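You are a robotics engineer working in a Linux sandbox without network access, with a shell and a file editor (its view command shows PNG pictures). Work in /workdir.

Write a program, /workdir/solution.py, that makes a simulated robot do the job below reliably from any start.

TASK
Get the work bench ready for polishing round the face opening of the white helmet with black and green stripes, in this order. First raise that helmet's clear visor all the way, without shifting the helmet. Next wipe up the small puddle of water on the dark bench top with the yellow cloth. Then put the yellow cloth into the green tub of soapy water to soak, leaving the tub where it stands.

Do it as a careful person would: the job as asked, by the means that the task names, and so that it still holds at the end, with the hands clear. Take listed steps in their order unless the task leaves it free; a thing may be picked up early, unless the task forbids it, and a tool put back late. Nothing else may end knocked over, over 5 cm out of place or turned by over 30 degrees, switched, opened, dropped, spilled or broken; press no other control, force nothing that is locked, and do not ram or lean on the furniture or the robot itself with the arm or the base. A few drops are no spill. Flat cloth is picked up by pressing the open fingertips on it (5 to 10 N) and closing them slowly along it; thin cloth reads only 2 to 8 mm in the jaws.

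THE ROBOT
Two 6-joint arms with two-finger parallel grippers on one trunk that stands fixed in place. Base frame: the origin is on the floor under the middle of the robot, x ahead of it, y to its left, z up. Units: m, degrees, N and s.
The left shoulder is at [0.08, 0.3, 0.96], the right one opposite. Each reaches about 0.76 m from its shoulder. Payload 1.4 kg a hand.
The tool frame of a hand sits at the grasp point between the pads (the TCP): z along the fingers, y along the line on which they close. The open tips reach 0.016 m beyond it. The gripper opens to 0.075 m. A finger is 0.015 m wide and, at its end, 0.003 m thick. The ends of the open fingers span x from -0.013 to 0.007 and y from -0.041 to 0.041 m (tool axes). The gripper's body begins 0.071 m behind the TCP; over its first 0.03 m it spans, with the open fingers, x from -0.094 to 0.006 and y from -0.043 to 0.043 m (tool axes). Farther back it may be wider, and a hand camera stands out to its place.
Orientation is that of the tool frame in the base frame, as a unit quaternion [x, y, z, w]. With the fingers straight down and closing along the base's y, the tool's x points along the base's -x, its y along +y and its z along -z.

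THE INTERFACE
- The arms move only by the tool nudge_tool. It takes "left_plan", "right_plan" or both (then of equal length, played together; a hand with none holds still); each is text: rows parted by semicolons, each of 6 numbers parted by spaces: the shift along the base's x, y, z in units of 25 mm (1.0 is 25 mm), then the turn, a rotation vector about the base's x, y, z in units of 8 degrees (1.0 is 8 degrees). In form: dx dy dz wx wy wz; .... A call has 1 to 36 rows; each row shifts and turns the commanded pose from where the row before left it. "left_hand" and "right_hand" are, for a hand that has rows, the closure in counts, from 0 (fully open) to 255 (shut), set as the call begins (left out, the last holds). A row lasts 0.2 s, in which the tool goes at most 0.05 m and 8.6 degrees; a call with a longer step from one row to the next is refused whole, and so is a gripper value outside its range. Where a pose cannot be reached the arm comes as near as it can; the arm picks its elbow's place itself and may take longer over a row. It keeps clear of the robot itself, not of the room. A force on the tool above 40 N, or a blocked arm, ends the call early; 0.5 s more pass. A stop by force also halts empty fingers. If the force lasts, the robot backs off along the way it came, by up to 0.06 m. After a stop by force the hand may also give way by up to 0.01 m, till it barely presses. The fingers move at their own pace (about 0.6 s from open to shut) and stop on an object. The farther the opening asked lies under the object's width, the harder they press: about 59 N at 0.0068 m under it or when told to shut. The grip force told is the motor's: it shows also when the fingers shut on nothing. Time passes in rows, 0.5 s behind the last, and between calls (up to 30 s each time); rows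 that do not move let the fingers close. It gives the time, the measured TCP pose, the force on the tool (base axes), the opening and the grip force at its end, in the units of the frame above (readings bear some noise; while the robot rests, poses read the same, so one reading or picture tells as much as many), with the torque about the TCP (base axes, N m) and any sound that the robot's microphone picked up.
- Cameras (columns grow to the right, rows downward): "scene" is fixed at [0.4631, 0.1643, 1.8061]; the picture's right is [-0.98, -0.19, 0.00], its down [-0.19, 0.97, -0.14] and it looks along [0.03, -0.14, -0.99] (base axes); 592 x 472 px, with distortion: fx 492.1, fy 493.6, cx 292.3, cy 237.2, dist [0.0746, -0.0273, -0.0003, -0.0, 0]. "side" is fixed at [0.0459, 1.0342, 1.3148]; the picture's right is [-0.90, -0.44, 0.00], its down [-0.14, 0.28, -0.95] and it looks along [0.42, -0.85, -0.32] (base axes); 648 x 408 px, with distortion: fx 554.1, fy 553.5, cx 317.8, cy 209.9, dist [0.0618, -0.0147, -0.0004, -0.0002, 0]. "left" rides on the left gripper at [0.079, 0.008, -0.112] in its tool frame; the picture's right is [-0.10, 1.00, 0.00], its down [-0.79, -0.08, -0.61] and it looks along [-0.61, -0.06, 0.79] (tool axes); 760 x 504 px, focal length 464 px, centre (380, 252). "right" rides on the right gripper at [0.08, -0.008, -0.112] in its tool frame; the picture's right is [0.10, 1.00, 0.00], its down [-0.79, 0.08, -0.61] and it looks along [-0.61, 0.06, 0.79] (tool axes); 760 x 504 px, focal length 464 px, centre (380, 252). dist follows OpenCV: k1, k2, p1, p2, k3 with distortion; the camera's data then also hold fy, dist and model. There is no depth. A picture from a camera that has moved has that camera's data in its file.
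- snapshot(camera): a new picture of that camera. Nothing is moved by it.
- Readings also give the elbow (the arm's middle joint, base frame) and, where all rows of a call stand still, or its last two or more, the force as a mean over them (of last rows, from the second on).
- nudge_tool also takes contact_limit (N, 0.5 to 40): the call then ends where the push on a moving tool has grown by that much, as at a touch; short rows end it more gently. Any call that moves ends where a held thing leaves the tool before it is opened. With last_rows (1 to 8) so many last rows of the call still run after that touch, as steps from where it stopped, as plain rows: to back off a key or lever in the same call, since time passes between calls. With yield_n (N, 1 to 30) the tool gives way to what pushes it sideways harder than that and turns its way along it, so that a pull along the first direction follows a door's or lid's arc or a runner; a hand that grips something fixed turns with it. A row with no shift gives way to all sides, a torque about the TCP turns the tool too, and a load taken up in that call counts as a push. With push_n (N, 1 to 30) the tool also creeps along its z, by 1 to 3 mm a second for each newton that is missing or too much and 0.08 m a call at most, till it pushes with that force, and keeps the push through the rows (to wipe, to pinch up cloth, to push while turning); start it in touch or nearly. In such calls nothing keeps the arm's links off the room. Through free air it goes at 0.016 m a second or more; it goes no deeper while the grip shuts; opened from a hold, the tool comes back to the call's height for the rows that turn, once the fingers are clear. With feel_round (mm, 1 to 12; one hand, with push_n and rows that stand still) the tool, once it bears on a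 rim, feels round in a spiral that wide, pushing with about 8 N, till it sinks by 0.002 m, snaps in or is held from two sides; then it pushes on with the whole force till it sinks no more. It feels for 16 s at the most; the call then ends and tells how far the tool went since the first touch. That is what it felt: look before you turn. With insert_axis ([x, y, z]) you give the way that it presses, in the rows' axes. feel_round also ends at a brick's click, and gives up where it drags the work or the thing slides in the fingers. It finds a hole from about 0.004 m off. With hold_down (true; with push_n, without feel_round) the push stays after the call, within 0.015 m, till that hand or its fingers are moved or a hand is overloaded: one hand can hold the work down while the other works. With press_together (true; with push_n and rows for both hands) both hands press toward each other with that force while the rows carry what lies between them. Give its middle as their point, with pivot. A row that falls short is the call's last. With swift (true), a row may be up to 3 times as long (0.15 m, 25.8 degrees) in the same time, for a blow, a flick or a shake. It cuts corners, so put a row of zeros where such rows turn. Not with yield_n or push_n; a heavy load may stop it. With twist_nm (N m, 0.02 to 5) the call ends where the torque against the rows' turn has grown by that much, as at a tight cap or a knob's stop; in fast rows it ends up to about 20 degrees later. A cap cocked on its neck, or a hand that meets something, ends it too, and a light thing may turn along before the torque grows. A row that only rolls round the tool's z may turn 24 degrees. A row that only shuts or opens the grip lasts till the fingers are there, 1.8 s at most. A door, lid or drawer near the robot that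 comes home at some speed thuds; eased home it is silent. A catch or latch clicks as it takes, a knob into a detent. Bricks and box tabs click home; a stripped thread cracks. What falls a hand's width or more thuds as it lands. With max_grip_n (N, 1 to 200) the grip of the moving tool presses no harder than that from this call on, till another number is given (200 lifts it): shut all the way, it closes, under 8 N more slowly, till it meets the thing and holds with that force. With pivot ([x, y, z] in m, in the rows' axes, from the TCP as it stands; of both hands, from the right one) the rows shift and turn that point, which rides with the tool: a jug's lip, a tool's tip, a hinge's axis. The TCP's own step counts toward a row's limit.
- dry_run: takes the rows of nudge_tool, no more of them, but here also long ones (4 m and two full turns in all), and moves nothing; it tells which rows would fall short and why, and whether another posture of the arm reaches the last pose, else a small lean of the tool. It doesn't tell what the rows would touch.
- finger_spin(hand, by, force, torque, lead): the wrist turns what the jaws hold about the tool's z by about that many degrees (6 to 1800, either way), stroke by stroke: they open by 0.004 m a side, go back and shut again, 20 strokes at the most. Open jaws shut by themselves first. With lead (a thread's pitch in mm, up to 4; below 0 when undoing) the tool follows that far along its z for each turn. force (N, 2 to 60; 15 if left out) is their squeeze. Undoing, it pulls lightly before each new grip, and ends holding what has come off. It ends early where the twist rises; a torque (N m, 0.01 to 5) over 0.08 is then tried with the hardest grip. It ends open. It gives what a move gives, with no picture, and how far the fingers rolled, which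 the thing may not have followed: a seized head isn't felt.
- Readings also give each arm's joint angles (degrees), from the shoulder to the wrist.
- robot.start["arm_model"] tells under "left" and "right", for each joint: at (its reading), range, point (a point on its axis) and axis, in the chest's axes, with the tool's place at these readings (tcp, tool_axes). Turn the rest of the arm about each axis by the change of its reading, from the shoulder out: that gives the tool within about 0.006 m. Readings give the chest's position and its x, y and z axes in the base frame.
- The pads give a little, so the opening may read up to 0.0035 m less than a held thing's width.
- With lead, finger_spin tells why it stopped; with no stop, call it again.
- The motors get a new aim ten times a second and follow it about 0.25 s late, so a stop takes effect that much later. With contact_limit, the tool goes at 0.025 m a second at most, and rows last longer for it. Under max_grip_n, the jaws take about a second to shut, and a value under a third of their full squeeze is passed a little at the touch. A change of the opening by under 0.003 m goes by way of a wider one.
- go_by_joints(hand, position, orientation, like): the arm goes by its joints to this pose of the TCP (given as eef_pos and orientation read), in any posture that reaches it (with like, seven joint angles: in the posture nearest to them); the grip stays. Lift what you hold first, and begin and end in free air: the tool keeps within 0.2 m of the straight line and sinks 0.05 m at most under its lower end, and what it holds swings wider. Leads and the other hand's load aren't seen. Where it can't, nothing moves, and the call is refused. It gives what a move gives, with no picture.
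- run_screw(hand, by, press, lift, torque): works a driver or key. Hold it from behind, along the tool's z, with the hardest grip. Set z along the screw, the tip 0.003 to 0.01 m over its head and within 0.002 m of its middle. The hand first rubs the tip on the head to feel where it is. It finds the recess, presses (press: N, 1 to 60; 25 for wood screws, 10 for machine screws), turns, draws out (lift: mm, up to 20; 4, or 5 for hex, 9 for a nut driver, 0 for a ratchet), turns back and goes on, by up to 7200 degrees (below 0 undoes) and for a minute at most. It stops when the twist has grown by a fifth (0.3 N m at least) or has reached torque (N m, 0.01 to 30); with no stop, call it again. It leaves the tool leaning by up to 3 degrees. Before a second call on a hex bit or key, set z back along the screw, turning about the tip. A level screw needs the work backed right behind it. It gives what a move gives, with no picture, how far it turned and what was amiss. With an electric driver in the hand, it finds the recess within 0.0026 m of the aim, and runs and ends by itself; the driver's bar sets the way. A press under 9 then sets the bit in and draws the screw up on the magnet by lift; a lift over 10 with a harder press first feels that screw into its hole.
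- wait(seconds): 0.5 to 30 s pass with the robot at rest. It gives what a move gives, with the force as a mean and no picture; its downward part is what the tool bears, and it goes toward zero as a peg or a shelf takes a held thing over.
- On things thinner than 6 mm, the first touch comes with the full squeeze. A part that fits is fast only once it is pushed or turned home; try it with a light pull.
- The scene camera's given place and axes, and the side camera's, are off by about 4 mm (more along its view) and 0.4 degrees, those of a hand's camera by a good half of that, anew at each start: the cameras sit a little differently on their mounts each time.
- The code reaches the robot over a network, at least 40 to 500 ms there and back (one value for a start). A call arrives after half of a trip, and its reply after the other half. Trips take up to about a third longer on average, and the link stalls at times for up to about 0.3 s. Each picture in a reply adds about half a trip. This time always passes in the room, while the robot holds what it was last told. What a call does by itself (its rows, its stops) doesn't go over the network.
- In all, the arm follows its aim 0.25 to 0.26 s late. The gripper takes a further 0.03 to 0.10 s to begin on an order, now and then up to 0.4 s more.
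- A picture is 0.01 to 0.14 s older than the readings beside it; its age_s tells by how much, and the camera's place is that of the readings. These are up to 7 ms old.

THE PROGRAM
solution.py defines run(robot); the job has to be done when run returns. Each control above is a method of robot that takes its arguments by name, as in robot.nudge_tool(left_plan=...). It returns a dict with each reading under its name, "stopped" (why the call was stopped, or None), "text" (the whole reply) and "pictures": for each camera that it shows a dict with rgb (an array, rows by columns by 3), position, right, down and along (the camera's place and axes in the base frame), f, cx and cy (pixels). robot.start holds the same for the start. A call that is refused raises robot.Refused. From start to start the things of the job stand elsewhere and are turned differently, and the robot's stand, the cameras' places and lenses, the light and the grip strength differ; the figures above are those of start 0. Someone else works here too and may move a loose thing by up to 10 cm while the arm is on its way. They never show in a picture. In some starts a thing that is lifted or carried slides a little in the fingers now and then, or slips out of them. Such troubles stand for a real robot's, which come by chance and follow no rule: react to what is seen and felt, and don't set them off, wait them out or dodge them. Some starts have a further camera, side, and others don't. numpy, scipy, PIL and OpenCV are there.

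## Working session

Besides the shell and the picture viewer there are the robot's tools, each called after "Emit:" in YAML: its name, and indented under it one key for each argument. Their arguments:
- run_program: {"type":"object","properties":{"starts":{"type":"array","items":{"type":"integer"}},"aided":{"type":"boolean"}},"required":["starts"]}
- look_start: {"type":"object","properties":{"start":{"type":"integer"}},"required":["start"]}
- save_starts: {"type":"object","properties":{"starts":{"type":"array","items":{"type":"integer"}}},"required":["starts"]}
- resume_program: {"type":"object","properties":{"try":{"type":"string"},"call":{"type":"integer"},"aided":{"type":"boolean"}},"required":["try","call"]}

Start 0 reads:
clock: 0.0
left_eef_pos: [0.3967, 0.2996, 0.8852]
left_orientation: [0.005, 1.0, 0.003, 0.0]
left_force: [-0.3, -0.3, -1.3]
left_wrist_torque: [-0.02, -0.02, 0.01]
left_finger_gap: 0.075
left_grasp_force: 0.1
left_joint angles: [0.3, 26.7, 0.0, 93.3, 60.1, 90.4, -0.2]
left_elbow: [0.1998, 0.296, 1.1967]
right_eef_pos: [0.3982, -0.3029, 0.8844]
right_orientation: [0.0, 1.0, -0.003, 0.003]
right_force: [0.0, -0.7, 0.7]
right_wrist_torque: [-0.02, -0.02, 0.01]
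right_finger_gap: 0.0748
right_grasp_force: 0.2
right_joint angles: [-0.3, 26.8, 0.0, 93.3, 59.6, 90.3, -0.3]
right_elbow: [0.2015, -0.3005, 1.1943]
chest position: [0.0001, -0.0001, 0.9601]
chest axes: [[1.0, 0.0, 0.0], [0.0, 1.0, 0.0], [0.0, 0.0, 1.0]]
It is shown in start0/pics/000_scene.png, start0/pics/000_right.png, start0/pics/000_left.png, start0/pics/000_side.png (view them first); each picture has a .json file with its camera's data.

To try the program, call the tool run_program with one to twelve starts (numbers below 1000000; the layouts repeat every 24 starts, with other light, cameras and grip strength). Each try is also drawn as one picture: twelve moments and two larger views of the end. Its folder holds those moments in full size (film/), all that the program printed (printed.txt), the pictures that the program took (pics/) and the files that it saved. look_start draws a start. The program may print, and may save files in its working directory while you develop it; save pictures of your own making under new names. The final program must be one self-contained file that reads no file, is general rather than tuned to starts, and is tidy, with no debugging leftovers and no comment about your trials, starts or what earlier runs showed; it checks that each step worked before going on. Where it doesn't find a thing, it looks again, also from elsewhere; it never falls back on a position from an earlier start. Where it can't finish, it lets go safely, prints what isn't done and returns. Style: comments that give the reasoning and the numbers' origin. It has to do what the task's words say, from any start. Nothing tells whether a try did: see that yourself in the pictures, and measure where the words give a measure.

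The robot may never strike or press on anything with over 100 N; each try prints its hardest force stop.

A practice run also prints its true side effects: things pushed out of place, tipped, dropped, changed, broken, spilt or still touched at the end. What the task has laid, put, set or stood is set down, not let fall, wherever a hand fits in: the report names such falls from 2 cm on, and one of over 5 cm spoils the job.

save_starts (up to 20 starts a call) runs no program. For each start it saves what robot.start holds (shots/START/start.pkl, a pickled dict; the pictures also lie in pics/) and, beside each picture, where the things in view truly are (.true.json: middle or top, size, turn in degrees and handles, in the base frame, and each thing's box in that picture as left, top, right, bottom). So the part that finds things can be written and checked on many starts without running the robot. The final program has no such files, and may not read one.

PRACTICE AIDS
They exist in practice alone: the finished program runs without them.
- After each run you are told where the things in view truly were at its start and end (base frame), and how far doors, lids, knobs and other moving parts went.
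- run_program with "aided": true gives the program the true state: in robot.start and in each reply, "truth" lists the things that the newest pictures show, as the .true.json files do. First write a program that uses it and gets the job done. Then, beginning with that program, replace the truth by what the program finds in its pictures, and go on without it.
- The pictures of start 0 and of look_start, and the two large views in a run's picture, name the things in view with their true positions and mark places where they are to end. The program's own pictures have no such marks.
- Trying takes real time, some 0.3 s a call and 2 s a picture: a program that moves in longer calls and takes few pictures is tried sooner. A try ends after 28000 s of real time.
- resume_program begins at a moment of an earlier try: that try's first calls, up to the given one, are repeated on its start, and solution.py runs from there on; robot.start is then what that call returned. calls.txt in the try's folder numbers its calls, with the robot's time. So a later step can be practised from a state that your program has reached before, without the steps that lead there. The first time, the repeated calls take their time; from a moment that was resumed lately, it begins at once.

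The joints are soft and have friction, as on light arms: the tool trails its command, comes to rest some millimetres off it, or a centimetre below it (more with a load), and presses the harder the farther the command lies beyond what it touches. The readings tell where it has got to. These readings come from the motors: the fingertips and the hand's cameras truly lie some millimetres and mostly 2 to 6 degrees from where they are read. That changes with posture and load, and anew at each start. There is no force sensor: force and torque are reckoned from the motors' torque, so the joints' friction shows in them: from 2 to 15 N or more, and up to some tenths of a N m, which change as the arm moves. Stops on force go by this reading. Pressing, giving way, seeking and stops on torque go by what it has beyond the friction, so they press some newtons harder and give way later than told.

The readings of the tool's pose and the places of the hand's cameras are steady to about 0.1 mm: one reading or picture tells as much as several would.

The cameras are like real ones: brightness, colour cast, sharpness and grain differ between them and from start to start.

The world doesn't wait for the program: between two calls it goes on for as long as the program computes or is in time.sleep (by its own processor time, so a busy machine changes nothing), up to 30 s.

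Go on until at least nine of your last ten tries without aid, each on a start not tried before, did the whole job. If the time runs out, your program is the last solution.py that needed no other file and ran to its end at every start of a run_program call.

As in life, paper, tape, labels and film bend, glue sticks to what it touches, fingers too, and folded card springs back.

```bash
cd /workdir; ls -laR . | head -50; for f in start0/pics/*.json; do echo $f; cat $f; echo; done; nproc; free -g; python3 -V; pip list 2>/dev/null
```

```text
.:
total 16
drwxr-xr-x  4 agent agent 4096 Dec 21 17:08 .
drwxr-xr-x 22 root  root  4096 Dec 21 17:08 ..
drwxr-xr-x  2 agent agent 4096 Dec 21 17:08 pics
drwxr-xr-x  3 agent agent 4096 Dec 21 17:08 start0

./pics:
total 8
drwxr-xr-x 2 agent agent 4096 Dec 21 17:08 .
drwxr-xr-x 4 agent agent 4096 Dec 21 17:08 ..

./start0:
total 12
drwxr-xr-x 3 agent agent 4096 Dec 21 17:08 .
drwxr-xr-x 4 agent agent 4096 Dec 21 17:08 ..
drwxr-xr-x 2 agent agent 4096 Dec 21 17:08 pics

./start0/pics:
total 1556
drwxr-xr-x 2 agent agent   4096 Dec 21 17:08 .
drwxr-xr-x 3 agent agent   4096 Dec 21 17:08 ..
-rw-r--r-- 1 agent agent    198 Jan  1  1970 000_left.json
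-rw-r--r-- 1 agent agent 393995 Jan  1  1970 000_left.png
-rw-r--r-- 1 agent agent    199 Jan  1  1970 000_right.json
-rw-r--r-- 1 agent agent 431944 Jan  1  1970 000_right.png
-rw-r--r-- 1 agent agent    273 Jan  1  1970 000_scene.json
-rw-r--r-- 1 agent agent 388845 Jan  1  1970 000_scene.png
-rw-r--r-- 1 agent agent    279 Jan  1  1970 000_side.json
-rw-r--r-- 1 agent agent 345773 Jan  1  1970 000_side.png
start0/pics/000_left.json
{"position": [0.3178, 0.3067, 0.9968], "right": [0.1068, 0.9943, 0.0064], "down": [0.7871, -0.0884, 0.6105], "along": [0.6076, -0.0601, -0.792], "f": 463.7, "cx": 380.0, "cy": 252.0, "age_s": 0.029}
start0/pics/000_right.json
{"position": [0.3181, -0.311, 0.9962], "right": [-0.0963, 0.9953, -0.0058], "down": [0.7842, 0.0795, 0.6153], "along": [0.6129, 0.0547, -0.7883], "f": 463.7, "cx": 380.0, "cy": 252.0, "age_s": 0.048}
start0/pics/000_scene.json
{"position": [0.4631, 0.1643, 1.8061], "right": [-0.9814, -0.192, 0.0], "down": [-0.1902, 0.972, -0.1381], "along": [0.0265, -0.1355, -0.9904], "f": 492.1, "cx": 292.3, "cy": 237.2, "fy": 493.6, "dist": [0.0746, -0.0273, -0.0003, -0.0, 0], "model": "radial", "age_s": 0.05}
start0/pics/000_side.json
{"position": [0.0459, 1.0342, 1.3148], "right": [-0.8986, -0.4387, 0.0], "down": [-0.1388, 0.2843, -0.9486], "along": [0.4161, -0.8525, -0.3164], "f": 554.1, "cx": 317.8, "cy": 209.9, "fy": 553.5, "dist": [0.0618, -0.0147, -0.0004, -0.0002, 0], "model": "radial", "age_s": 0.029}
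2
               total        used        free      shared  buff/cache   available
Mem:               3           0           3           0           0           3
Swap:              0           0           0
Python 3.13.15
```

View /workdir/start0/pics/000_scene.png

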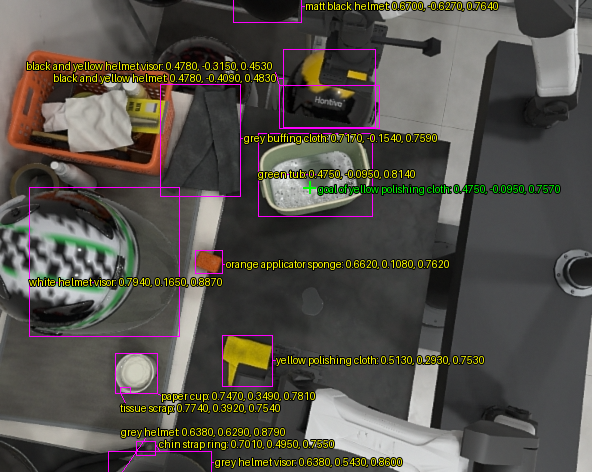

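View /workdir/start0/pics/000_side.png

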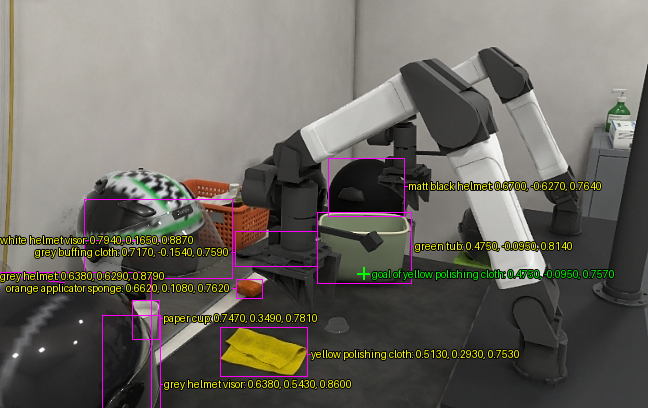

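View /workdir/start0/pics/000_left.png

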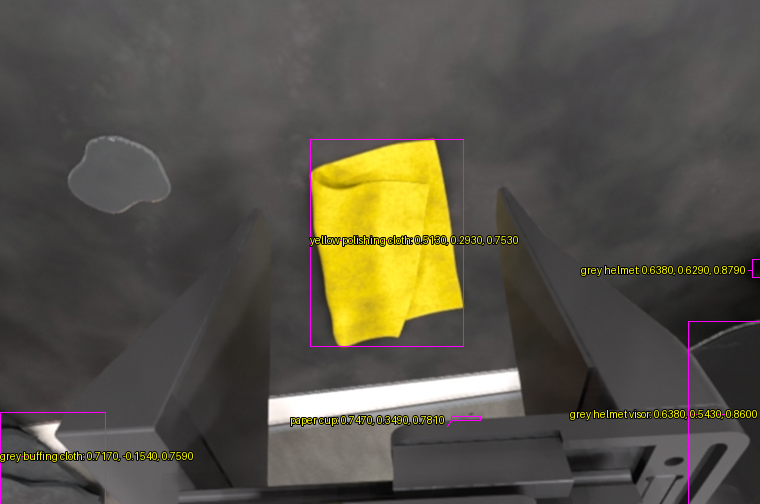

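View /workdir/start0/pics/000_right.png

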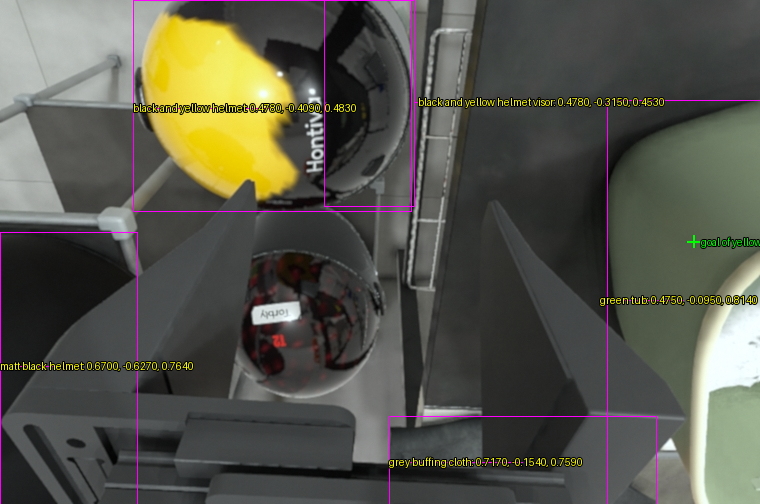

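Emit:
save_starts:
  starts: [0,1,2,3,4,5,6,7,8,9,10,11,12,13,14,15,16,17,18,19]

```text
shots/0: start.pkl, pics/000_scene.true.json, pics/000_right.true.json, pics/000_left.true.json, pics/000_side.true.json
shots/1: start.pkl, pics/000_scene.true.json, pics/000_right.true.json, pics/000_left.true.json, pics/000_side.true.json
shots/2: start.pkl, pics/000_scene.true.json, pics/000_right.true.json, pics/000_left.true.json, pics/000_side.true.json
shots/3: start.pkl, pics/000_scene.true.json, pics/000_right.true.json, pics/000_left.true.json, pics/000_side.true.json
start 4: the simulator could not run this start; take another
shots/5: start.pkl, pics/000_scene.true.json, pics/000_right.true.json, pics/000_left.true.json, pics/000_side.true.json
shots/6: start.pkl, pics/000_scene.true.json, pics/000_right.true.json, pics/000_left.true.json, pics/000_side.true.json
shots/7: start.pkl, pics/000_scene.true.json, pics/000_right.true.json, pics/000_left.true.json, pics/000_side.true.json
shots/8: start.pkl, pics/000_scene.true.json, pics/000_right.true.json, pics/000_left.true.json, pics/000_side.true.json
shots/9: start.pkl, pics/000_scene.true.json, pics/000_right.true.json, pics/000_left.true.json, pics/000_side.true.json
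shots/10: start.pkl, pics/000_scene.true.json, pics/000_right.true.json, pics/000_left.true.json, pics/000_side.true.json
shots/11: start.pkl, pics/000_scene.true.json, pics/000_right.true.json, pics/000_left.true.json, pics/000_side.true.json
shots/12: start.pkl, pics/000_scene.true.json, pics/000_right.true.json, pics/000_left.true.json, pics/000_side.true.json
shots/13: start.pkl, pics/000_scene.true.json, pics/000_right.true.json, pics/000_left.true.json, pics/000_side.true.json
shots/14: start.pkl, pics/000_scene.true.json, pics/000_right.true.json, pics/000_left.true.json, pics/000_side.true.json
shots/15: start.pkl, pics/000_scene.true.json, pics/000_right.true.json, pics/000_left.true.json, pics/000_side.true.json
start 16: the simulator could not run this start; take another
shots/17: start.pkl, pics/000_scene.true.json, pics/000_right.true.json, pics/000_left.true.json, pics/000_side.true.json
shots/18: start.pkl, pics/000_scene.true.json, pics/000_right.true.json, pics/000_left.true.json, pics/000_side.true.json
shots/19: start.pkl, pics/000_scene.true.json, pics/000_right.true.json, pics/000_left.true.json, pics/000_side.true.json
```

```bash
cd /workdir; ls -R shots | head -40; python3 -c "
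import numpy, scipy, cv2, PIL
print(numpy.__version__, scipy.__version__, cv2.__version__, PIL.__version__)
try:
    import matplotlib; print('mpl')
except Exception as e: print(e)
for m in ['torch','sklearn','skimage','mujoco','numba']:
    try:
        __import__(m); print(m)
    except Exception as e: print(e)
"; which gcc g++
```

```text
shots:
0
1
10
11
12
13
14
15
17
18
19
2
3
5
6
7
8
9

shots/0:
pics
start.pkl

shots/0/pics:
000_left.json
000_left.png
000_left.true.json
000_right.json
000_right.png
000_right.true.json
000_scene.json
000_scene.png
000_scene.true.json
000_side.json
000_side.png
000_side.true.json

shots/1:
pics
2.3.5 1.16.1 4.12.0 12.3.0
No module named 'matplotlib'
No module named 'torch'
No module named 'sklearn'
No module named 'skimage'
mujoco
No module named 'numba'which: no gcc in (/usr/local/sbin:/usr/local/bin:/usr/sbin:/usr/bin:/sbin:/bin)
which: no g++ in (/usr/local/sbin:/usr/local/bin:/usr/sbin:/usr/bin:/sbin:/bin)
```

```bash
cd /workdir; cat shots/0/pics/000_scene.true.json; echo; python3 -c "
import pickle
d=pickle.load(open('shots/0/start.pkl','rb'))
for k,v in d.items():
    if k=='pictures':
        for c,p in v.items(): print(c,{a:(b if a!='rgb' else b.shape) for a,b in p.items()})
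    else: print(k,v)
"
```

```text
{"time_s": 0.0, "things": [{"name": "white helmet visor", "centre": [0.794, 0.165, 0.887], "handles": [[0.718, 0.099, 0.838]], "moves": "turns", "axis": [0.04, 1.0, 0.0], "pivot": [0.902, 0.16, 0.876], "now": 19.8, "shut_open": [0.0, 75.0], "box": [29, 187, 179, 336]}, {"name": "yellow polishing cloth", "centre": [0.513, 0.293, 0.753], "corners": [[0.588, 0.25, 0.755], [0.568, 0.349, 0.755], [0.431, 0.333, 0.753], [0.442, 0.26, 0.757]], "top_z": 0.765, "box": [222, 335, 272, 386]}, {"name": "green tub", "centre": [0.475, -0.095, 0.814], "size": [0.129, 0.215, 0.128], "yaw": -67.0, "tilt": 0, "foot_top_z": [0.75, 0.878], "box": [258, 133, 372, 216]}, {"name": "grey helmet visor", "centre": [0.638, 0.543, 0.86], "handles": [[0.708, 0.497, 0.808]], "moves": "turns", "axis": [-1.0, 0.0, 0.0], "pivot": [0.638, 0.628, 0.874], "now": -0.0, "shut_open": [0.0, 75.0], "box": [108, 451, 211, 479]}, {"name": "orange applicator sponge", "centre": [0.662, 0.108, 0.762], "corners": [[0.687, 0.12, 0.765], [0.643, 0.128, 0.765], [0.637, 0.096, 0.765], [0.681, 0.088, 0.765]], "top_z": 0.774, "box": [195, 250, 222, 273]}, {"name": "paper cup", "centre": [0.747, 0.349, 0.781], "size": [0.072, 0.07, 0.056], "yaw": -68.0, "tilt": 1, "foot_top_z": [0.752, 0.809], "box": [115, 353, 157, 393]}, {"name": "grey buffing cloth", "centre": [0.717, -0.154, 0.759], "corners": [[0.766, -0.272, 0.762], [0.794, -0.036, 0.767], [0.629, -0.054, 0.763], [0.686, -0.279, 0.759]], "top_z": 0.774, "box": [160, 84, 240, 196]}, {"name": "chin strap ring", "centre": [0.701, 0.495, 0.755], "size": [0.029, 0.03, 0.012], "yaw": -90.0, "tilt": 0, "foot_top_z": [0.749, 0.762], "box": [136, 441, 155, 455]}, {"name": "tissue scrap", "centre": [0.774, 0.392, 0.754], "corners": [[0.785, 0.385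, 0.753], [0.784, 0.4, 0.752], [0.763, 0.4, 0.752], [0.763, 0.383, 0.752]], "top_z": 0.757, "box": [120, 387, 130, 393]}, {"name": "black and yellow helmet", "centre": [0.478, -0.409, 0.483], "size": [0.256, 0.283, 0.259], "yaw": 180.0, "tilt": 0, "foot_top_z": [0.354, 0.613], "box": [283, 49, 375, 127]}, {"name": "matt black helmet", "centre": [0.67, -0.627, 0.764], "size": [0.256, 0.288, 0.259], "yaw": 0.0, "tilt": 0, "foot_top_z": [0.635, 0.894], "box": [233, -4, 301, 22]}, {"name": "grey helmet", "centre": [0.638, 0.629, 0.879], "size": [0.256, 0.283, 0.259], "yaw": 0.0, "tilt": 0, "foot_top_z": [0.75, 1.009], "box": [121, 473, 169, 479]}, {"name": "black and yellow helmet visor", "centre": [0.478, -0.315, 0.453], "handles": [[0.408, -0.272, 0.381]], "moves": "turns", "axis": [1.0, 0.0, 0.0], "pivot": [0.478, -0.408, 0.478], "now": -0.0, "shut_open": [0.0, 75.0], "box": [279, 85, 379, 128]}]}
stopped None
text clock: 0.0
left_eef_pos: [0.3967, 0.2996, 0.8852]
left_orientation: [0.005, 1.0, 0.003, 0.0]
left_force: [-0.3, -0.3, -1.3]
left_wrist_torque: [-0.02, -0.02, 0.01]
left_finger_gap: 0.075
left_grasp_force: 0.1
left_joint angles: [0.3, 26.7, 0.0, 93.3, 60.1, 90.4, -0.2]
left_elbow: [0.1998, 0.296, 1.1967]
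right_eef_pos: [0.3982, -0.3029, 0.8844]
right_orientation: [0.0, 1.0, -0.003, 0.003]
right_force: [0.0, -0.7, 0.7]
right_wrist_torque: [-0.02, -0.02, 0.01]
right_finger_gap: 0.0748
right_grasp_force: 0.2
right_joint angles: [-0.3, 26.8, 0.0, 93.3, 59.6, 90.3, -0.3]
right_elbow: [0.2015, -0.3005, 1.1943]
chest position: [0.0001, -0.0001, 0.9601]
chest axes: [[1.0, 0.0, 0.0], [0.0, 1.0, 0.0], [0.0, 0.0, 1.0]]
clock 0.0
left_eef_pos [0.3967, 0.2996, 0.8852]
left_orientation [0.005, 1.0, 0.003, 0.0]
left_force [-0.3, -0.3, -1.3]
left_wrist_torque [-0.02, -0.02, 0.01]
left_finger_gap 0.075
left_grasp_force 0.1
left_joint angles [0.3, 26.7, 0.0, 93.3, 60.1, 90.4, -0.2]
left_elbow [0.1998, 0.296, 1.1967]
right_eef_pos [0.3982, -0.3029, 0.8844]
right_orientation [0.0, 1.0, -0.003, 0.003]
right_force [0.0, -0.7, 0.7]
right_wrist_torque [-0.02, -0.02, 0.01]
right_finger_gap 0.0748
right_grasp_force 0.2
right_joint angles [-0.3, 26.8, 0.0, 93.3, 59.6, 90.3, -0.3]
right_elbow [0.2015, -0.3005, 1.1943]
chest position [0.0001, -0.0001, 0.9601]
chest axes [[1.0, 0.0, 0.0], [0.0, 1.0, 0.0], [0.0, 0.0, 1.0]]
scene {'position': array([0.4631, 0.1643, 1.8061]), 'right': array([-0.9814, -0.192 ,  0.    ]), 'down': array([-0.1902,  0.972 , -0.1381]), 'along': array([ 0.0265, -0.1355, -0.9904]), 'f': 492.1, 'cx': 292.3, 'cy': 237.2, 'fy': 493.6, 'dist': array([ 0.0746, -0.0273, -0.0003, -0.    ,  0.    ]), 'model': 'radial', 'age_s': 0.05, 'rgb': (472, 592, 3)}
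right {'position': array([ 0.3181, -0.311 ,  0.9962]), 'right': array([-0.0963,  0.9953, -0.0058]), 'down': array([0.7842, 0.0795, 0.6153]), 'along': array([ 0.6129,  0.0547, -0.7883]), 'f': 463.7, 'cx': 380.0, 'cy': 252.0, 'age_s': 0.048, 'rgb': (504, 760, 3)}
left {'position': array([0.3178, 0.3067, 0.9968]), 'right': array([0.1068, 0.9943, 0.0064]), 'down': array([ 0.7871, -0.0884,  0.6105]), 'along': array([ 0.6076, -0.0601, -0.792 ]), 'f': 463.7, 'cx': 380.0, 'cy': 252.0, 'age_s': 0.029, 'rgb': (504, 760, 3)}
side {'position': array([0.0459, 1.0342, 1.3148]), 'right': array([-0.8986, -0.4387,  0.    ]), 'down': array([-0.1388,  0.2843, -0.9486]), 'along': array([ 0.4161, -0.8525, -0.3164]), 'f': 554.1, 'cx': 317.8, 'cy': 209.9, 'fy': 553.5, 'dist': array([ 0.0618, -0.0147, -0.0004, -0.0002,  0.    ]), 'model': 'radial', 'age_s': 0.029, 'rgb': (408, 648, 3)}
arm_model {'left': {'at': [0.28, 26.7, 0.0, 93.27, 60.06, 90.37, -0.23], 'range': [[-148.0, 173.0], [-88.0, 118.0], [0.0, 0.0], [2.0, 175.0], [-88.0, 88.0], [2.0, 178.0], [-118.0, 118.0]], 'point': [[0.06, 0.3, -0.0409], [0.08, 0.2999, 0.0], [0.08, 0.2999, 0.0], [0.1986, 0.2993, 0.2359], [0.4408, 0.2981, 0.1655], [0.4803, 0.2979, 0.0914], [0.4408, 0.2984, 0.0562]], 'axis': [[0.0, 0.0, -1.0], [0.0049, 1.0, 0.0], [0.0, 0.0, 0.0], [0.0049, 1.0, 0.0], [0.0049, 1.0, 0.0], [1.0, -0.0049, -0.0005], [0.0005, -0.0065, 1.0]], 'slides': [False, False, False, False, False, False, False], 'tcp': [0.3967, 0.2996, -0.0748], 'tool_axes': [[-1.0, 0.0089, 0.0005], [0.0089, 0.9999, 0.0065], [-0.0005, 0.0065, -1.0]]}, 'right': {'at': [-0.31, 26.75, 0.0, 93.3, 59.64, 90.31, -0.29], 'range': [[-148.0, 173.0], [-88.0, 118.0], [0.0, 0.0], [2.0, 175.0], [-88.0, 88.0], [2.0, 178.0], [-118.0, 118.0]], 'point': [[0.06, -0.3, -0.0409], [0.08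, -0.3001, 0.0], [0.08, -0.3001, 0.0], [0.1988, -0.3007, 0.2357], [0.4409, -0.302, 0.165], [0.4808, -0.3023, 0.0912], [0.4415, -0.3022, 0.0557]], 'axis': [[0.0, 0.0, 1.0], [0.0054, 1.0, 0.0], [0.0, 0.0, 0.0], [0.0054, 1.0, 0.0], [0.0054, 1.0, 0.0], [-1.0, 0.0054, -0.0052], [0.0052, -0.0055, -1.0]], 'slides': [False, False, False, False, False, False, False], 'tcp': [0.3982, -0.303, -0.0756], 'tool_axes': [[-1.0, 0.0003, -0.0052], [0.0003, 1.0, -0.0055], [0.0052, -0.0055, -1.0]]}}
```

Emit:
save_starts:
  starts: [20,21,22,23,28,40]

```text
shots/20: start.pkl, pics/000_scene.true.json, pics/000_right.true.json, pics/000_left.true.json, pics/000_side.true.json
shots/21: start.pkl, pics/000_scene.true.json, pics/000_right.true.json, pics/000_left.true.json, pics/000_side.true.json
start 22: the simulator could not run this start; take another
start 23: the simulator could not run this start; take another
start 28: the simulator could not run this start; take another
start 40: the simulator could not run this start; take another
```

```bash
cd /workdir; mkdir -p dev; cat > dev/summ.py <<'E'
import json,glob,os,pickle,numpy as np
for s in sorted(int(x) for x in os.listdir('shots')):
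    if not os.path.exists(f'shots/{s}/start.pkl'): continue
    T={}
    for f in glob.glob(f'shots/{s}/pics/*.true.json'):
        for t in json.load(open(f))['things']: T[t['name']]=t
    d=pickle.load(open(f'shots/{s}/start.pkl','rb'))
    print(s,list(d['pictures']),d['chest position'],d['left_eef_pos'],d['right_eef_pos'],d['pictures']['scene']['position'])
    for n in T:
        if n.startswith('white') or n in('yellow polishing cloth','green tub') or 'udd' in n:
            t=dict(T[n]);t.pop('box');t.pop('name');print('   ',n,t)
E
python3 dev/summ.py
python3 - <<'E'
import cv2,os,numpy as np
S=sorted(int(x) for x in os.listdir('/workdir/shots'))
for cam in ['scene','side']:
  ims=[]
  for s in S:
    p=f'/workdir/shots/{s}/pics/000_{cam}.png'
    if not os.path.exists(p): continue
    im=cv2.imread(p); print(s,cam,im.shape)
    im=cv2.resize(im,(592,472) if cam=='scene' else (648,408)); cv2.putText(im,str(s),(5,25),0,1,(0,0,255),2); ims.append(im)
  while len(ims)%9: ims.append(ims[0]*0)
  for k in range(0,len(ims),9):
    cv2.imwrite(f'/workdir/dev/{cam}_{k//9}.png',np.vstack([np.hstack(ims[k+3*r:k+3*r+3]) for r in range(3)]))
E
```

```text
0 ['scene', 'right', 'left', 'side'] [0.0001, -0.0001, 0.9601] [0.3967, 0.2996, 0.8852] [0.3982, -0.3029, 0.8844] [0.4631 0.1643 1.8061]
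0 scene (472, 592, 3)
1 scene (472, 592, 3)
2 scene (472, 592, 3)
3 scene (472, 592, 3)
5 scene (472, 592, 3)
6 scene (472, 592, 3)
7 scene (472, 592, 3)
8 scene (472, 592, 3)
9 scene (472, 592, 3)
10 scene (472, 592, 3)
11 scene (472, 592, 3)
12 scene (472, 592, 3)
13 scene (472, 592, 3)
14 scene (472, 592, 3)
15 scene (472, 592, 3)
17 scene (472, 592, 3)
18 scene (472, 592, 3)
19 scene (472, 592, 3)
20 scene (472, 592, 3)
21 scene (472, 592, 3)
0 side (408, 648, 3)
1 side (408, 648, 3)
2 side (408, 648, 3)
3 side (408, 648, 3)
5 side (408, 648, 3)
6 side (408, 648, 3)
7 side (408, 648, 3)
8 side (408, 648, 3)
9 side (408, 648, 3)
10 side (408, 648, 3)
11 side (408, 648, 3)
12 side (408, 648, 3)
13 side (408, 648, 3)
14 side (408, 648, 3)
15 side (408, 648, 3)
17 side (408, 648, 3)
18 side (408, 648, 3)
19 side (408, 648, 3)
20 side (408, 648, 3)
21 side (408, 648, 3)Traceback (most recent call last):
  File "/workdir/dev/summ.py", line 11, in <module>
    t=dict(T[n]);t.pop('box');t.pop('name');print('   ',n,t)
                 ~~~~~^^^^^^^
KeyError: 'box'
```

```bash
cd /workdir; sed -i "s/t.pop('box')/t.pop('box',0)/" dev/summ.py; python3 dev/summ.py
```

```text
0 ['scene', 'right', 'left', 'side'] [0.0001, -0.0001, 0.9601] [0.3967, 0.2996, 0.8852] [0.3982, -0.3029, 0.8844] [0.4631 0.1643 1.8061]
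    white helmet visor {'centre': [0.794, 0.165, 0.887], 'handles': [[0.718, 0.099, 0.838]], 'moves': 'turns', 'axis': [0.04, 1.0, 0.0], 'pivot': [0.902, 0.16, 0.876], 'now': 19.8, 'shut_open': [0.0, 75.0]}
    yellow polishing cloth {'centre': [0.513, 0.293, 0.753], 'corners': [[0.588, 0.25, 0.755], [0.568, 0.349, 0.755], [0.431, 0.333, 0.753], [0.442, 0.26, 0.757]], 'top_z': 0.765}
    green tub {'centre': [0.475, -0.095, 0.814], 'size': [0.129, 0.215, 0.128], 'yaw': -67.0, 'tilt': 0, 'foot_top_z': [0.75, 0.878]}
1 ['scene', 'right', 'left', 'side'] [-0.0, -0.0001, 0.96] [0.1869, 0.6264, 0.8827] [0.3962, -0.3005, 0.8845] [0.3536 0.0829 1.9705]
    white helmet visor {'centre': [0.48, 0.642, 0.887], 'handles': [[0.473, 0.542, 0.838]], 'moves': 'turns', 'axis': [-0.68, 0.74, 0.0], 'pivot': [0.56, 0.715, 0.876], 'now': 19.8, 'shut_open': [0.0, 75.0]}
    yellow polishing cloth {'centre': [0.191, 0.535, 0.753], 'corners': [[0.275, 0.558, 0.755], [0.19, 0.613, 0.755], [0.105, 0.505, 0.753], [0.164, 0.461, 0.757]], 'top_z': 0.765}
    green tub {'centre': [0.305, 0.107, 0.814], 'size': [0.129, 0.215, 0.128], 'yaw': 94.0, 'tilt': 0, 'foot_top_z': [0.75, 0.878]}
    white helmet right chin strap {'centre': [0.542, 0.753, 0.768], 'corners': [[0.591, 0.764, 0.758], [0.505, 0.758, 0.801], [0.508, 0.755, 0.788], [0.591, 0.764, 0.758]], 'top_z': 0.801}
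    white helmet {'centre': [0.56, 0.716, 0.881], 'size': [0.256, 0.283, 0.259], 'yaw': -47.0, 'tilt': 0, 'foot_top_z': [0.752, 1.011]}
    white helmet right vent slider {'centre': [0.554, 0.792, 0.996], 'handles': [[0.554, 0.792, 0.996]], 'moves': 'slides', 'axis': [0.09, -0.83, 0.55], 'now': -0.0, 'shut_open': [0.0, 0.009]}
2 ['scene', 'right', 'left', 'side'] [0.0001, 0.0001, 0.9601] [0.3969, 0.2991, 0.8851] [0.3982, -0.2977, 0.8843] [ 0.6044 -0.2473  1.7948]
    white helmet visor {'centre': [0.794, 0.115, 0.887], 'handles': [[0.718, 0.049, 0.838]], 'moves': 'turns', 'axis': [0.04, 1.0, 0.0], 'pivot': [0.902, 0.11, 0.876], 'now': 19.8, 'shut_open': [0.0, 75.0]}
    yellow polishing cloth {'centre': [0.513, 0.243, 0.753], 'corners': [[0.588, 0.2, 0.755], [0.568, 0.299, 0.755], [0.431, 0.283, 0.753], [0.442, 0.21, 0.757]], 'top_z': 0.765}
    green tub {'centre': [0.391, -0.137, 0.814], 'size': [0.129, 0.215, 0.128], 'yaw': 153.0, 'tilt': 0, 'foot_top_z': [0.75, 0.878]}
3 ['scene', 'right', 'left', 'side'] [0.0002, -0.0, 0.9599] [0.3961, 0.2996, 0.8862] [0.3967, -0.3005, 0.8847] [ 0.2289 -0.0231  1.7586]
    white helmet visor {'centre': [0.794, 0.115, 0.887], 'handles': [[0.718, 0.049, 0.838]], 'moves': 'turns', 'axis': [0.04, 1.0, 0.0], 'pivot': [0.902, 0.11, 0.876], 'now': 19.8, 'shut_open': [0.0, 75.0]}
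    yellow polishing cloth {'centre': [0.513, 0.243, 0.753], 'corners': [[0.588, 0.2, 0.755], [0.568, 0.299, 0.755], [0.431, 0.283, 0.753], [0.442, 0.21, 0.757]], 'top_z': 0.765}
    green tub {'centre': [0.439, -0.077, 0.814], 'size': [0.129, 0.215, 0.128], 'yaw': -173.0, 'tilt': 0, 'foot_top_z': [0.75, 0.878]}
5 ['scene', 'right', 'left', 'side'] [0.0001, -0.0, 0.96] [0.3975, 0.3007, 0.8857] [0.3976, -0.3025, 0.8843] [0.6197 0.1496 1.8291]
    white helmet visor {'centre': [0.794, 0.115, 0.887], 'handles': [[0.718, 0.049, 0.838]], 'moves': 'turns', 'axis': [0.04, 1.0, 0.0], 'pivot': [0.902, 0.11, 0.876], 'now': 19.8, 'shut_open': [0.0, 75.0]}
    yellow polishing cloth {'centre': [0.513, 0.243, 0.753], 'corners': [[0.588, 0.2, 0.755], [0.568, 0.299, 0.755], [0.431, 0.283, 0.753], [0.442, 0.21, 0.757]], 'top_z': 0.765}
    green tub {'centre': [0.326, -0.114, 0.814], 'size': [0.129, 0.215, 0.128], 'yaw': -134.0, 'tilt': 0, 'foot_top_z': [0.75, 0.878]}
6 ['scene', 'right', 'left', 'side'] [0.0001, 0.0, 0.9602] [0.1877, 0.6264, 0.8928] [0.3982, -0.3005, 0.8847] [0.2279 0.3394 1.9874]
    white helmet visor {'centre': [0.48, 0.642, 0.887], 'handles': [[0.473, 0.542, 0.838]], 'moves': 'turns', 'axis': [-0.68, 0.74, 0.0], 'pivot': [0.56, 0.715, 0.876], 'now': 19.8, 'shut_open': [0.0, 75.0]}
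    yellow polishing cloth {'centre': [0.191, 0.535, 0.753], 'corners': [[0.275, 0.558, 0.755], [0.19, 0.613, 0.755], [0.105, 0.505, 0.753], [0.164, 0.461, 0.757]], 'top_z': 0.765}
    green tub {'centre': [0.388, 0.083, 0.814], 'size': [0.129, 0.215, 0.128], 'yaw': -154.0, 'tilt': 0, 'foot_top_z': [0.75, 0.878]}
    white helmet {'centre': [0.56, 0.716, 0.881], 'size': [0.256, 0.283, 0.259], 'yaw': -47.0, 'tilt': 0, 'foot_top_z': [0.752, 1.011]}
    white helmet right vent slider {'centre': [0.554, 0.792, 0.996], 'handles': [[0.554, 0.792, 0.996]], 'moves': 'slides', 'axis': [0.09, -0.83, 0.55], 'now': -0.0, 'shut_open': [0.0, 0.009]}
7 ['scene', 'right', 'left', 'side'] [-0.0001, -0.0002, 0.9601] [0.3977, 0.3005, 0.8861] [0.3077, -0.3026, 0.8849] [0.1685 0.1122 1.7963]
    white helmet visor {'centre': [0.744, 0.115, 0.887], 'handles': [[0.668, 0.049, 0.838]], 'moves': 'turns', 'axis': [0.04, 1.0, 0.0], 'pivot': [0.852, 0.11, 0.876], 'now': 19.8, 'shut_open': [0.0, 75.0]}
    yellow polishing cloth {'centre': [0.463, 0.243, 0.753], 'corners': [[0.538, 0.2, 0.755], [0.518, 0.299, 0.755], [0.381, 0.283, 0.753], [0.392, 0.21, 0.757]], 'top_z': 0.765}
    green tub {'centre': [0.363, -0.162, 0.814], 'size': [0.129, 0.215, 0.128], 'yaw': 28.0, 'tilt': 0, 'foot_top_z': [0.75, 0.878]}
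8 ['scene', 'right', 'left', 'side'] [-0.0001, -0.0003, 0.9601] [0.3961, 0.2983, 0.886] [0.3069, -0.3002, 0.8849] [ 0.3399 -0.004   1.8245]
    white helmet visor {'centre': [0.744, 0.065, 0.887], 'handles': [[0.668, -0.001, 0.838]], 'moves': 'turns', 'axis': [0.04, 1.0, 0.0], 'pivot': [0.852, 0.06, 0.876], 'now': 19.8, 'shut_open': [0.0, 75.0]}
    yellow polishing cloth {'centre': [0.463, 0.193, 0.753], 'corners': [[0.538, 0.15, 0.755], [0.518, 0.249, 0.755], [0.381, 0.233, 0.753], [0.392, 0.16, 0.757]], 'top_z': 0.765}
    green tub {'centre': [0.388, -0.17, 0.814], 'size': [0.129, 0.215, 0.128], 'yaw': -175.0, 'tilt': 0, 'foot_top_z': [0.75, 0.878]}
9 ['scene', 'right', 'left', 'side'] [-0.0001, 0.0001, 0.96] [0.3977, 0.2996, 0.8848] [0.3985, -0.301, 0.8844] [ 0.353  -0.0759  1.8068]
    white helmet visor {'centre': [0.794, 0.165, 0.887], 'handles': [[0.718, 0.099, 0.838]], 'moves': 'turns', 'axis': [0.04, 1.0, 0.0], 'pivot': [0.902, 0.16, 0.876], 'now': 19.8, 'shut_open': [0.0, 75.0]}
    yellow polishing cloth {'centre': [0.513, 0.293, 0.753], 'corners': [[0.588, 0.25, 0.755], [0.568, 0.349, 0.755], [0.431, 0.333, 0.753], [0.442, 0.26, 0.757]], 'top_z': 0.765}
    green tub {'centre': [0.457, -0.13, 0.814], 'size': [0.129, 0.215, 0.128], 'yaw': -179.0, 'tilt': 0, 'foot_top_z': [0.75, 0.878]}
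10 ['scene', 'right', 'left', 'side'] [0.0, -0.0, 0.9602] [0.3983, 0.301, 0.8856] [0.3972, -0.3017, 0.8843] [ 0.1202 -0.0714  2.0819]
    white helmet visor {'centre': [0.744, 0.115, 0.887], 'handles': [[0.668, 0.049, 0.838]], 'moves': 'turns', 'axis': [0.04, 1.0, 0.0], 'pivot': [0.852, 0.11, 0.876], 'now': 19.8, 'shut_open': [0.0, 75.0]}
    yellow polishing cloth {'centre': [0.463, 0.243, 0.753], 'corners': [[0.538, 0.2, 0.755], [0.518, 0.299, 0.755], [0.381, 0.283, 0.753], [0.392, 0.21, 0.757]], 'top_z': 0.765}
    green tub {'centre': [0.422, -0.054, 0.814], 'size': [0.129, 0.215, 0.128], 'yaw': -73.0, 'tilt': 0, 'foot_top_z': [0.75, 0.878]}
11 ['scene', 'right', 'left', 'side'] [0.0, -0.0001, 0.96] [0.3976, 0.2982, 0.8869] [0.3997, -0.3009, 0.8862] [ 0.3488 -0.1332  1.8229]
    white helmet visor {'centre': [0.794, 0.165, 0.887], 'handles': [[0.718, 0.099, 0.838]], 'moves': 'turns', 'axis': [0.04, 1.0, 0.0], 'pivot': [0.902, 0.16, 0.876], 'now': 19.8, 'shut_open': [0.0, 75.0]}
    yellow polishing cloth {'centre': [0.513, 0.293, 0.753], 'corners': [[0.588, 0.25, 0.755], [0.568, 0.349, 0.755], [0.431, 0.333, 0.753], [0.442, 0.26, 0.757]], 'top_z': 0.765}
    green tub {'centre': [0.423, -0.157, 0.814], 'size': [0.129, 0.215, 0.128], 'yaw': 127.0, 'tilt': 0, 'foot_top_z': [0.75, 0.878]}
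12 ['scene', 'right', 'left', 'side'] [0.0, -0.0001, 0.96] [0.3968, 0.302, 0.8854] [0.3983, -0.2998, 0.8843] [ 0.4068 -0.1177  1.809 ]
    white helmet visor {'centre': [0.794, 0.065, 0.887], 'handles': [[0.718, -0.001, 0.838]], 'moves': 'turns', 'axis': [0.04, 1.0, 0.0], 'pivot': [0.902, 0.06, 0.876], 'now': 19.8, 'shut_open': [0.0, 75.0]}
    yellow polishing cloth {'centre': [0.513, 0.193, 0.753], 'corners': [[0.588, 0.15, 0.755], [0.568, 0.249, 0.755], [0.431, 0.233, 0.753], [0.442, 0.16, 0.757]], 'top_z': 0.765}
    green tub {'centre': [0.468, -0.183, 0.814], 'size': [0.129, 0.215, 0.128], 'yaw': -146.0, 'tilt': 0, 'foot_top_z': [0.75, 0.878]}
13 ['scene', 'right', 'left', 'side'] [0.0002, -0.0001, 0.96] [0.1876, 0.6267, 0.8835] [0.3984, -0.3008, 0.8845] [0.2304 0.2612 1.9953]
    white helmet visor {'centre': [0.551, 0.642, 0.887], 'handles': [[0.544, 0.542, 0.838]], 'moves': 'turns', 'axis': [-0.68, 0.74, 0.0], 'pivot': [0.631, 0.715, 0.876], 'now': 19.8, 'shut_open': [0.0, 75.0]}
    yellow polishing cloth {'centre': [0.262, 0.535, 0.753], 'corners': [[0.345, 0.558, 0.755], [0.261, 0.613, 0.755], [0.176, 0.505, 0.753], [0.235, 0.461, 0.757]], 'top_z': 0.765}
    green tub {'centre': [0.443, 0.054, 0.814], 'size': [0.129, 0.215, 0.128], 'yaw': 125.0, 'tilt': 0, 'foot_top_z': [0.75, 0.878]}
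14 ['scene', 'right', 'left', 'side'] [0.0, -0.0001, 0.96] [0.3982, 0.2998, 0.8851] [0.3978, -0.2994, 0.8843] [ 0.495  -0.2624  1.78  ]
    white helmet visor {'centre': [0.794, 0.165, 0.887], 'handles': [[0.718, 0.099, 0.838]], 'moves': 'turns', 'axis': [0.04, 1.0, 0.0], 'pivot': [0.902, 0.16, 0.876], 'now': 19.8, 'shut_open': [0.0, 75.0]}
    yellow polishing cloth {'centre': [0.513, 0.293, 0.753], 'corners': [[0.588, 0.25, 0.755], [0.568, 0.349, 0.755], [0.431, 0.333, 0.753], [0.442, 0.26, 0.757]], 'top_z': 0.765}
    green tub {'centre': [0.484, -0.085, 0.814], 'size': [0.129, 0.215, 0.128], 'yaw': -135.0, 'tilt': 0, 'foot_top_z': [0.75, 0.878]}
15 ['scene', 'right', 'left', 'side'] [0.0001, 0.0, 0.96] [0.4004, 0.2993, 0.8894] [0.3979, -0.3012, 0.8845] [ 0.3525 -0.0304  1.8304]
    white helmet visor {'centre': [0.794, 0.115, 0.887], 'handles': [[0.718, 0.049, 0.838]], 'moves': 'turns', 'axis': [0.04, 1.0, 0.0], 'pivot': [0.902, 0.11, 0.876], 'now': 19.8, 'shut_open': [0.0, 75.0]}
    yellow polishing cloth {'centre': [0.513, 0.243, 0.753], 'corners': [[0.588, 0.2, 0.755], [0.568, 0.299, 0.755], [0.431, 0.283, 0.753], [0.442, 0.21, 0.757]], 'top_z': 0.765}
    green tub {'centre': [0.378, -0.109, 0.814], 'size': [0.129, 0.215, 0.128], 'yaw': 98.0, 'tilt': 0, 'foot_top_z': [0.75, 0.878]}
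17 ['scene', 'right', 'left', 'side'] [0.0001, -0.0, 0.96] [0.3996, 0.297, 0.8847] [0.3963, -0.297, 0.8839] [ 0.3345 -0.2936  2.1416]
    white helmet visor {'centre': [0.794, 0.165, 0.887], 'handles': [[0.718, 0.099, 0.838]], 'moves': 'turns', 'axis': [0.04, 1.0, 0.0], 'pivot': [0.902, 0.16, 0.876], 'now': 19.8, 'shut_open': [0.0, 75.0]}
    yellow polishing cloth {'centre': [0.513, 0.293, 0.753], 'corners': [[0.588, 0.25, 0.755], [0.568, 0.349, 0.755], [0.431, 0.333, 0.753], [0.442, 0.26, 0.757]], 'top_z': 0.765}
    green tub {'centre': [0.41, -0.127, 0.814], 'size': [0.129, 0.215, 0.128], 'yaw': 55.0, 'tilt': 0, 'foot_top_z': [0.75, 0.878]}
18 ['scene', 'right', 'left', 'side'] [-0.0001, 0.0, 0.96] [0.1888, 0.6245, 0.8796] [0.3987, -0.3004, 0.8845] [0.5622 0.2994 1.9909]
    white helmet visor {'centre': [0.515, 0.678, 0.887], 'handles': [[0.508, 0.577, 0.838]], 'moves': 'turns', 'axis': [-0.68, 0.74, 0.0], 'pivot': [0.595, 0.751, 0.876], 'now': 19.8, 'shut_open': [0.0, 75.0]}
    yellow polishing cloth {'centre': [0.227, 0.57, 0.753], 'corners': [[0.31, 0.593, 0.755], [0.226, 0.648, 0.755], [0.14, 0.54, 0.753], [0.199, 0.497, 0.757]], 'top_z': 0.765}
    green tub {'centre': [0.448, 0.25, 0.814], 'size': [0.129, 0.215, 0.128], 'yaw': 82.0, 'tilt': 0, 'foot_top_z': [0.75, 0.878]}
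    white helmet {'centre': [0.596, 0.751, 0.881], 'size': [0.256, 0.283, 0.259], 'yaw': -47.0, 'tilt': 0, 'foot_top_z': [0.752, 1.011]}
19 ['scene', 'right', 'left', 'side'] [-0.0, 0.0001, 0.96] [0.3975, 0.2977, 0.8854] [0.3988, -0.2981, 0.8845] [0.1378 0.1856 1.8015]
    white helmet visor {'centre': [0.794, 0.115, 0.887], 'handles': [[0.718, 0.049, 0.838]], 'moves': 'turns', 'axis': [0.04, 1.0, 0.0], 'pivot': [0.902, 0.11, 0.876], 'now': 19.8, 'shut_open': [0.0, 75.0]}
    yellow polishing cloth {'centre': [0.513, 0.243, 0.753], 'corners': [[0.588, 0.2, 0.755], [0.568, 0.299, 0.755], [0.431, 0.283, 0.753], [0.442, 0.21, 0.757]], 'top_z': 0.765}
    green tub {'centre': [0.315, -0.135, 0.814], 'size': [0.129, 0.215, 0.128], 'yaw': -128.0, 'tilt': 0, 'foot_top_z': [0.75, 0.878]}
20 ['scene', 'right', 'left', 'side'] [-0.0, 0.0002, 0.96] [0.3937, 0.3033, 0.8896] [0.3973, -0.3014, 0.8844] [0.2948 0.0531 1.8388]
    white helmet visor {'centre': [0.794, 0.065, 0.887], 'handles': [[0.718, -0.001, 0.838]], 'moves': 'turns', 'axis': [0.04, 1.0, 0.0], 'pivot': [0.902, 0.06, 0.876], 'now': 19.8, 'shut_open': [0.0, 75.0]}
    yellow polishing cloth {'centre': [0.513, 0.193, 0.753], 'corners': [[0.588, 0.15, 0.755], [0.568, 0.249, 0.755], [0.431, 0.233, 0.753], [0.442, 0.16, 0.757]], 'top_z': 0.765}
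    green tub {'centre': [0.338, -0.115, 0.814], 'size': [0.129, 0.215, 0.128], 'yaw': 0.0, 'tilt': 0, 'foot_top_z': [0.75, 0.878]}
21 ['scene', 'right', 'left', 'side'] [0.0, -0.0, 0.96] [0.3981, 0.2997, 0.8849] [0.3963, -0.3026, 0.8843] [0.2232 0.0816 1.7741]
    white helmet visor {'centre': [0.794, 0.065, 0.887], 'handles': [[0.718, -0.001, 0.838]], 'moves': 'turns', 'axis': [0.04, 1.0, 0.0], 'pivot': [0.902, 0.06, 0.876], 'now': 19.8, 'shut_open': [0.0, 75.0]}
    yellow polishing cloth {'centre': [0.513, 0.193, 0.753], 'corners': [[0.588, 0.15, 0.755], [0.568, 0.249, 0.755], [0.431, 0.233, 0.753], [0.442, 0.16, 0.757]], 'top_z': 0.765}
    green tub {'centre': [0.423, -0.129, 0.814], 'size': [0.129, 0.215, 0.128], 'yaw': 106.0, 'tilt': 0, 'foot_top_z': [0.75, 0.878]}
```

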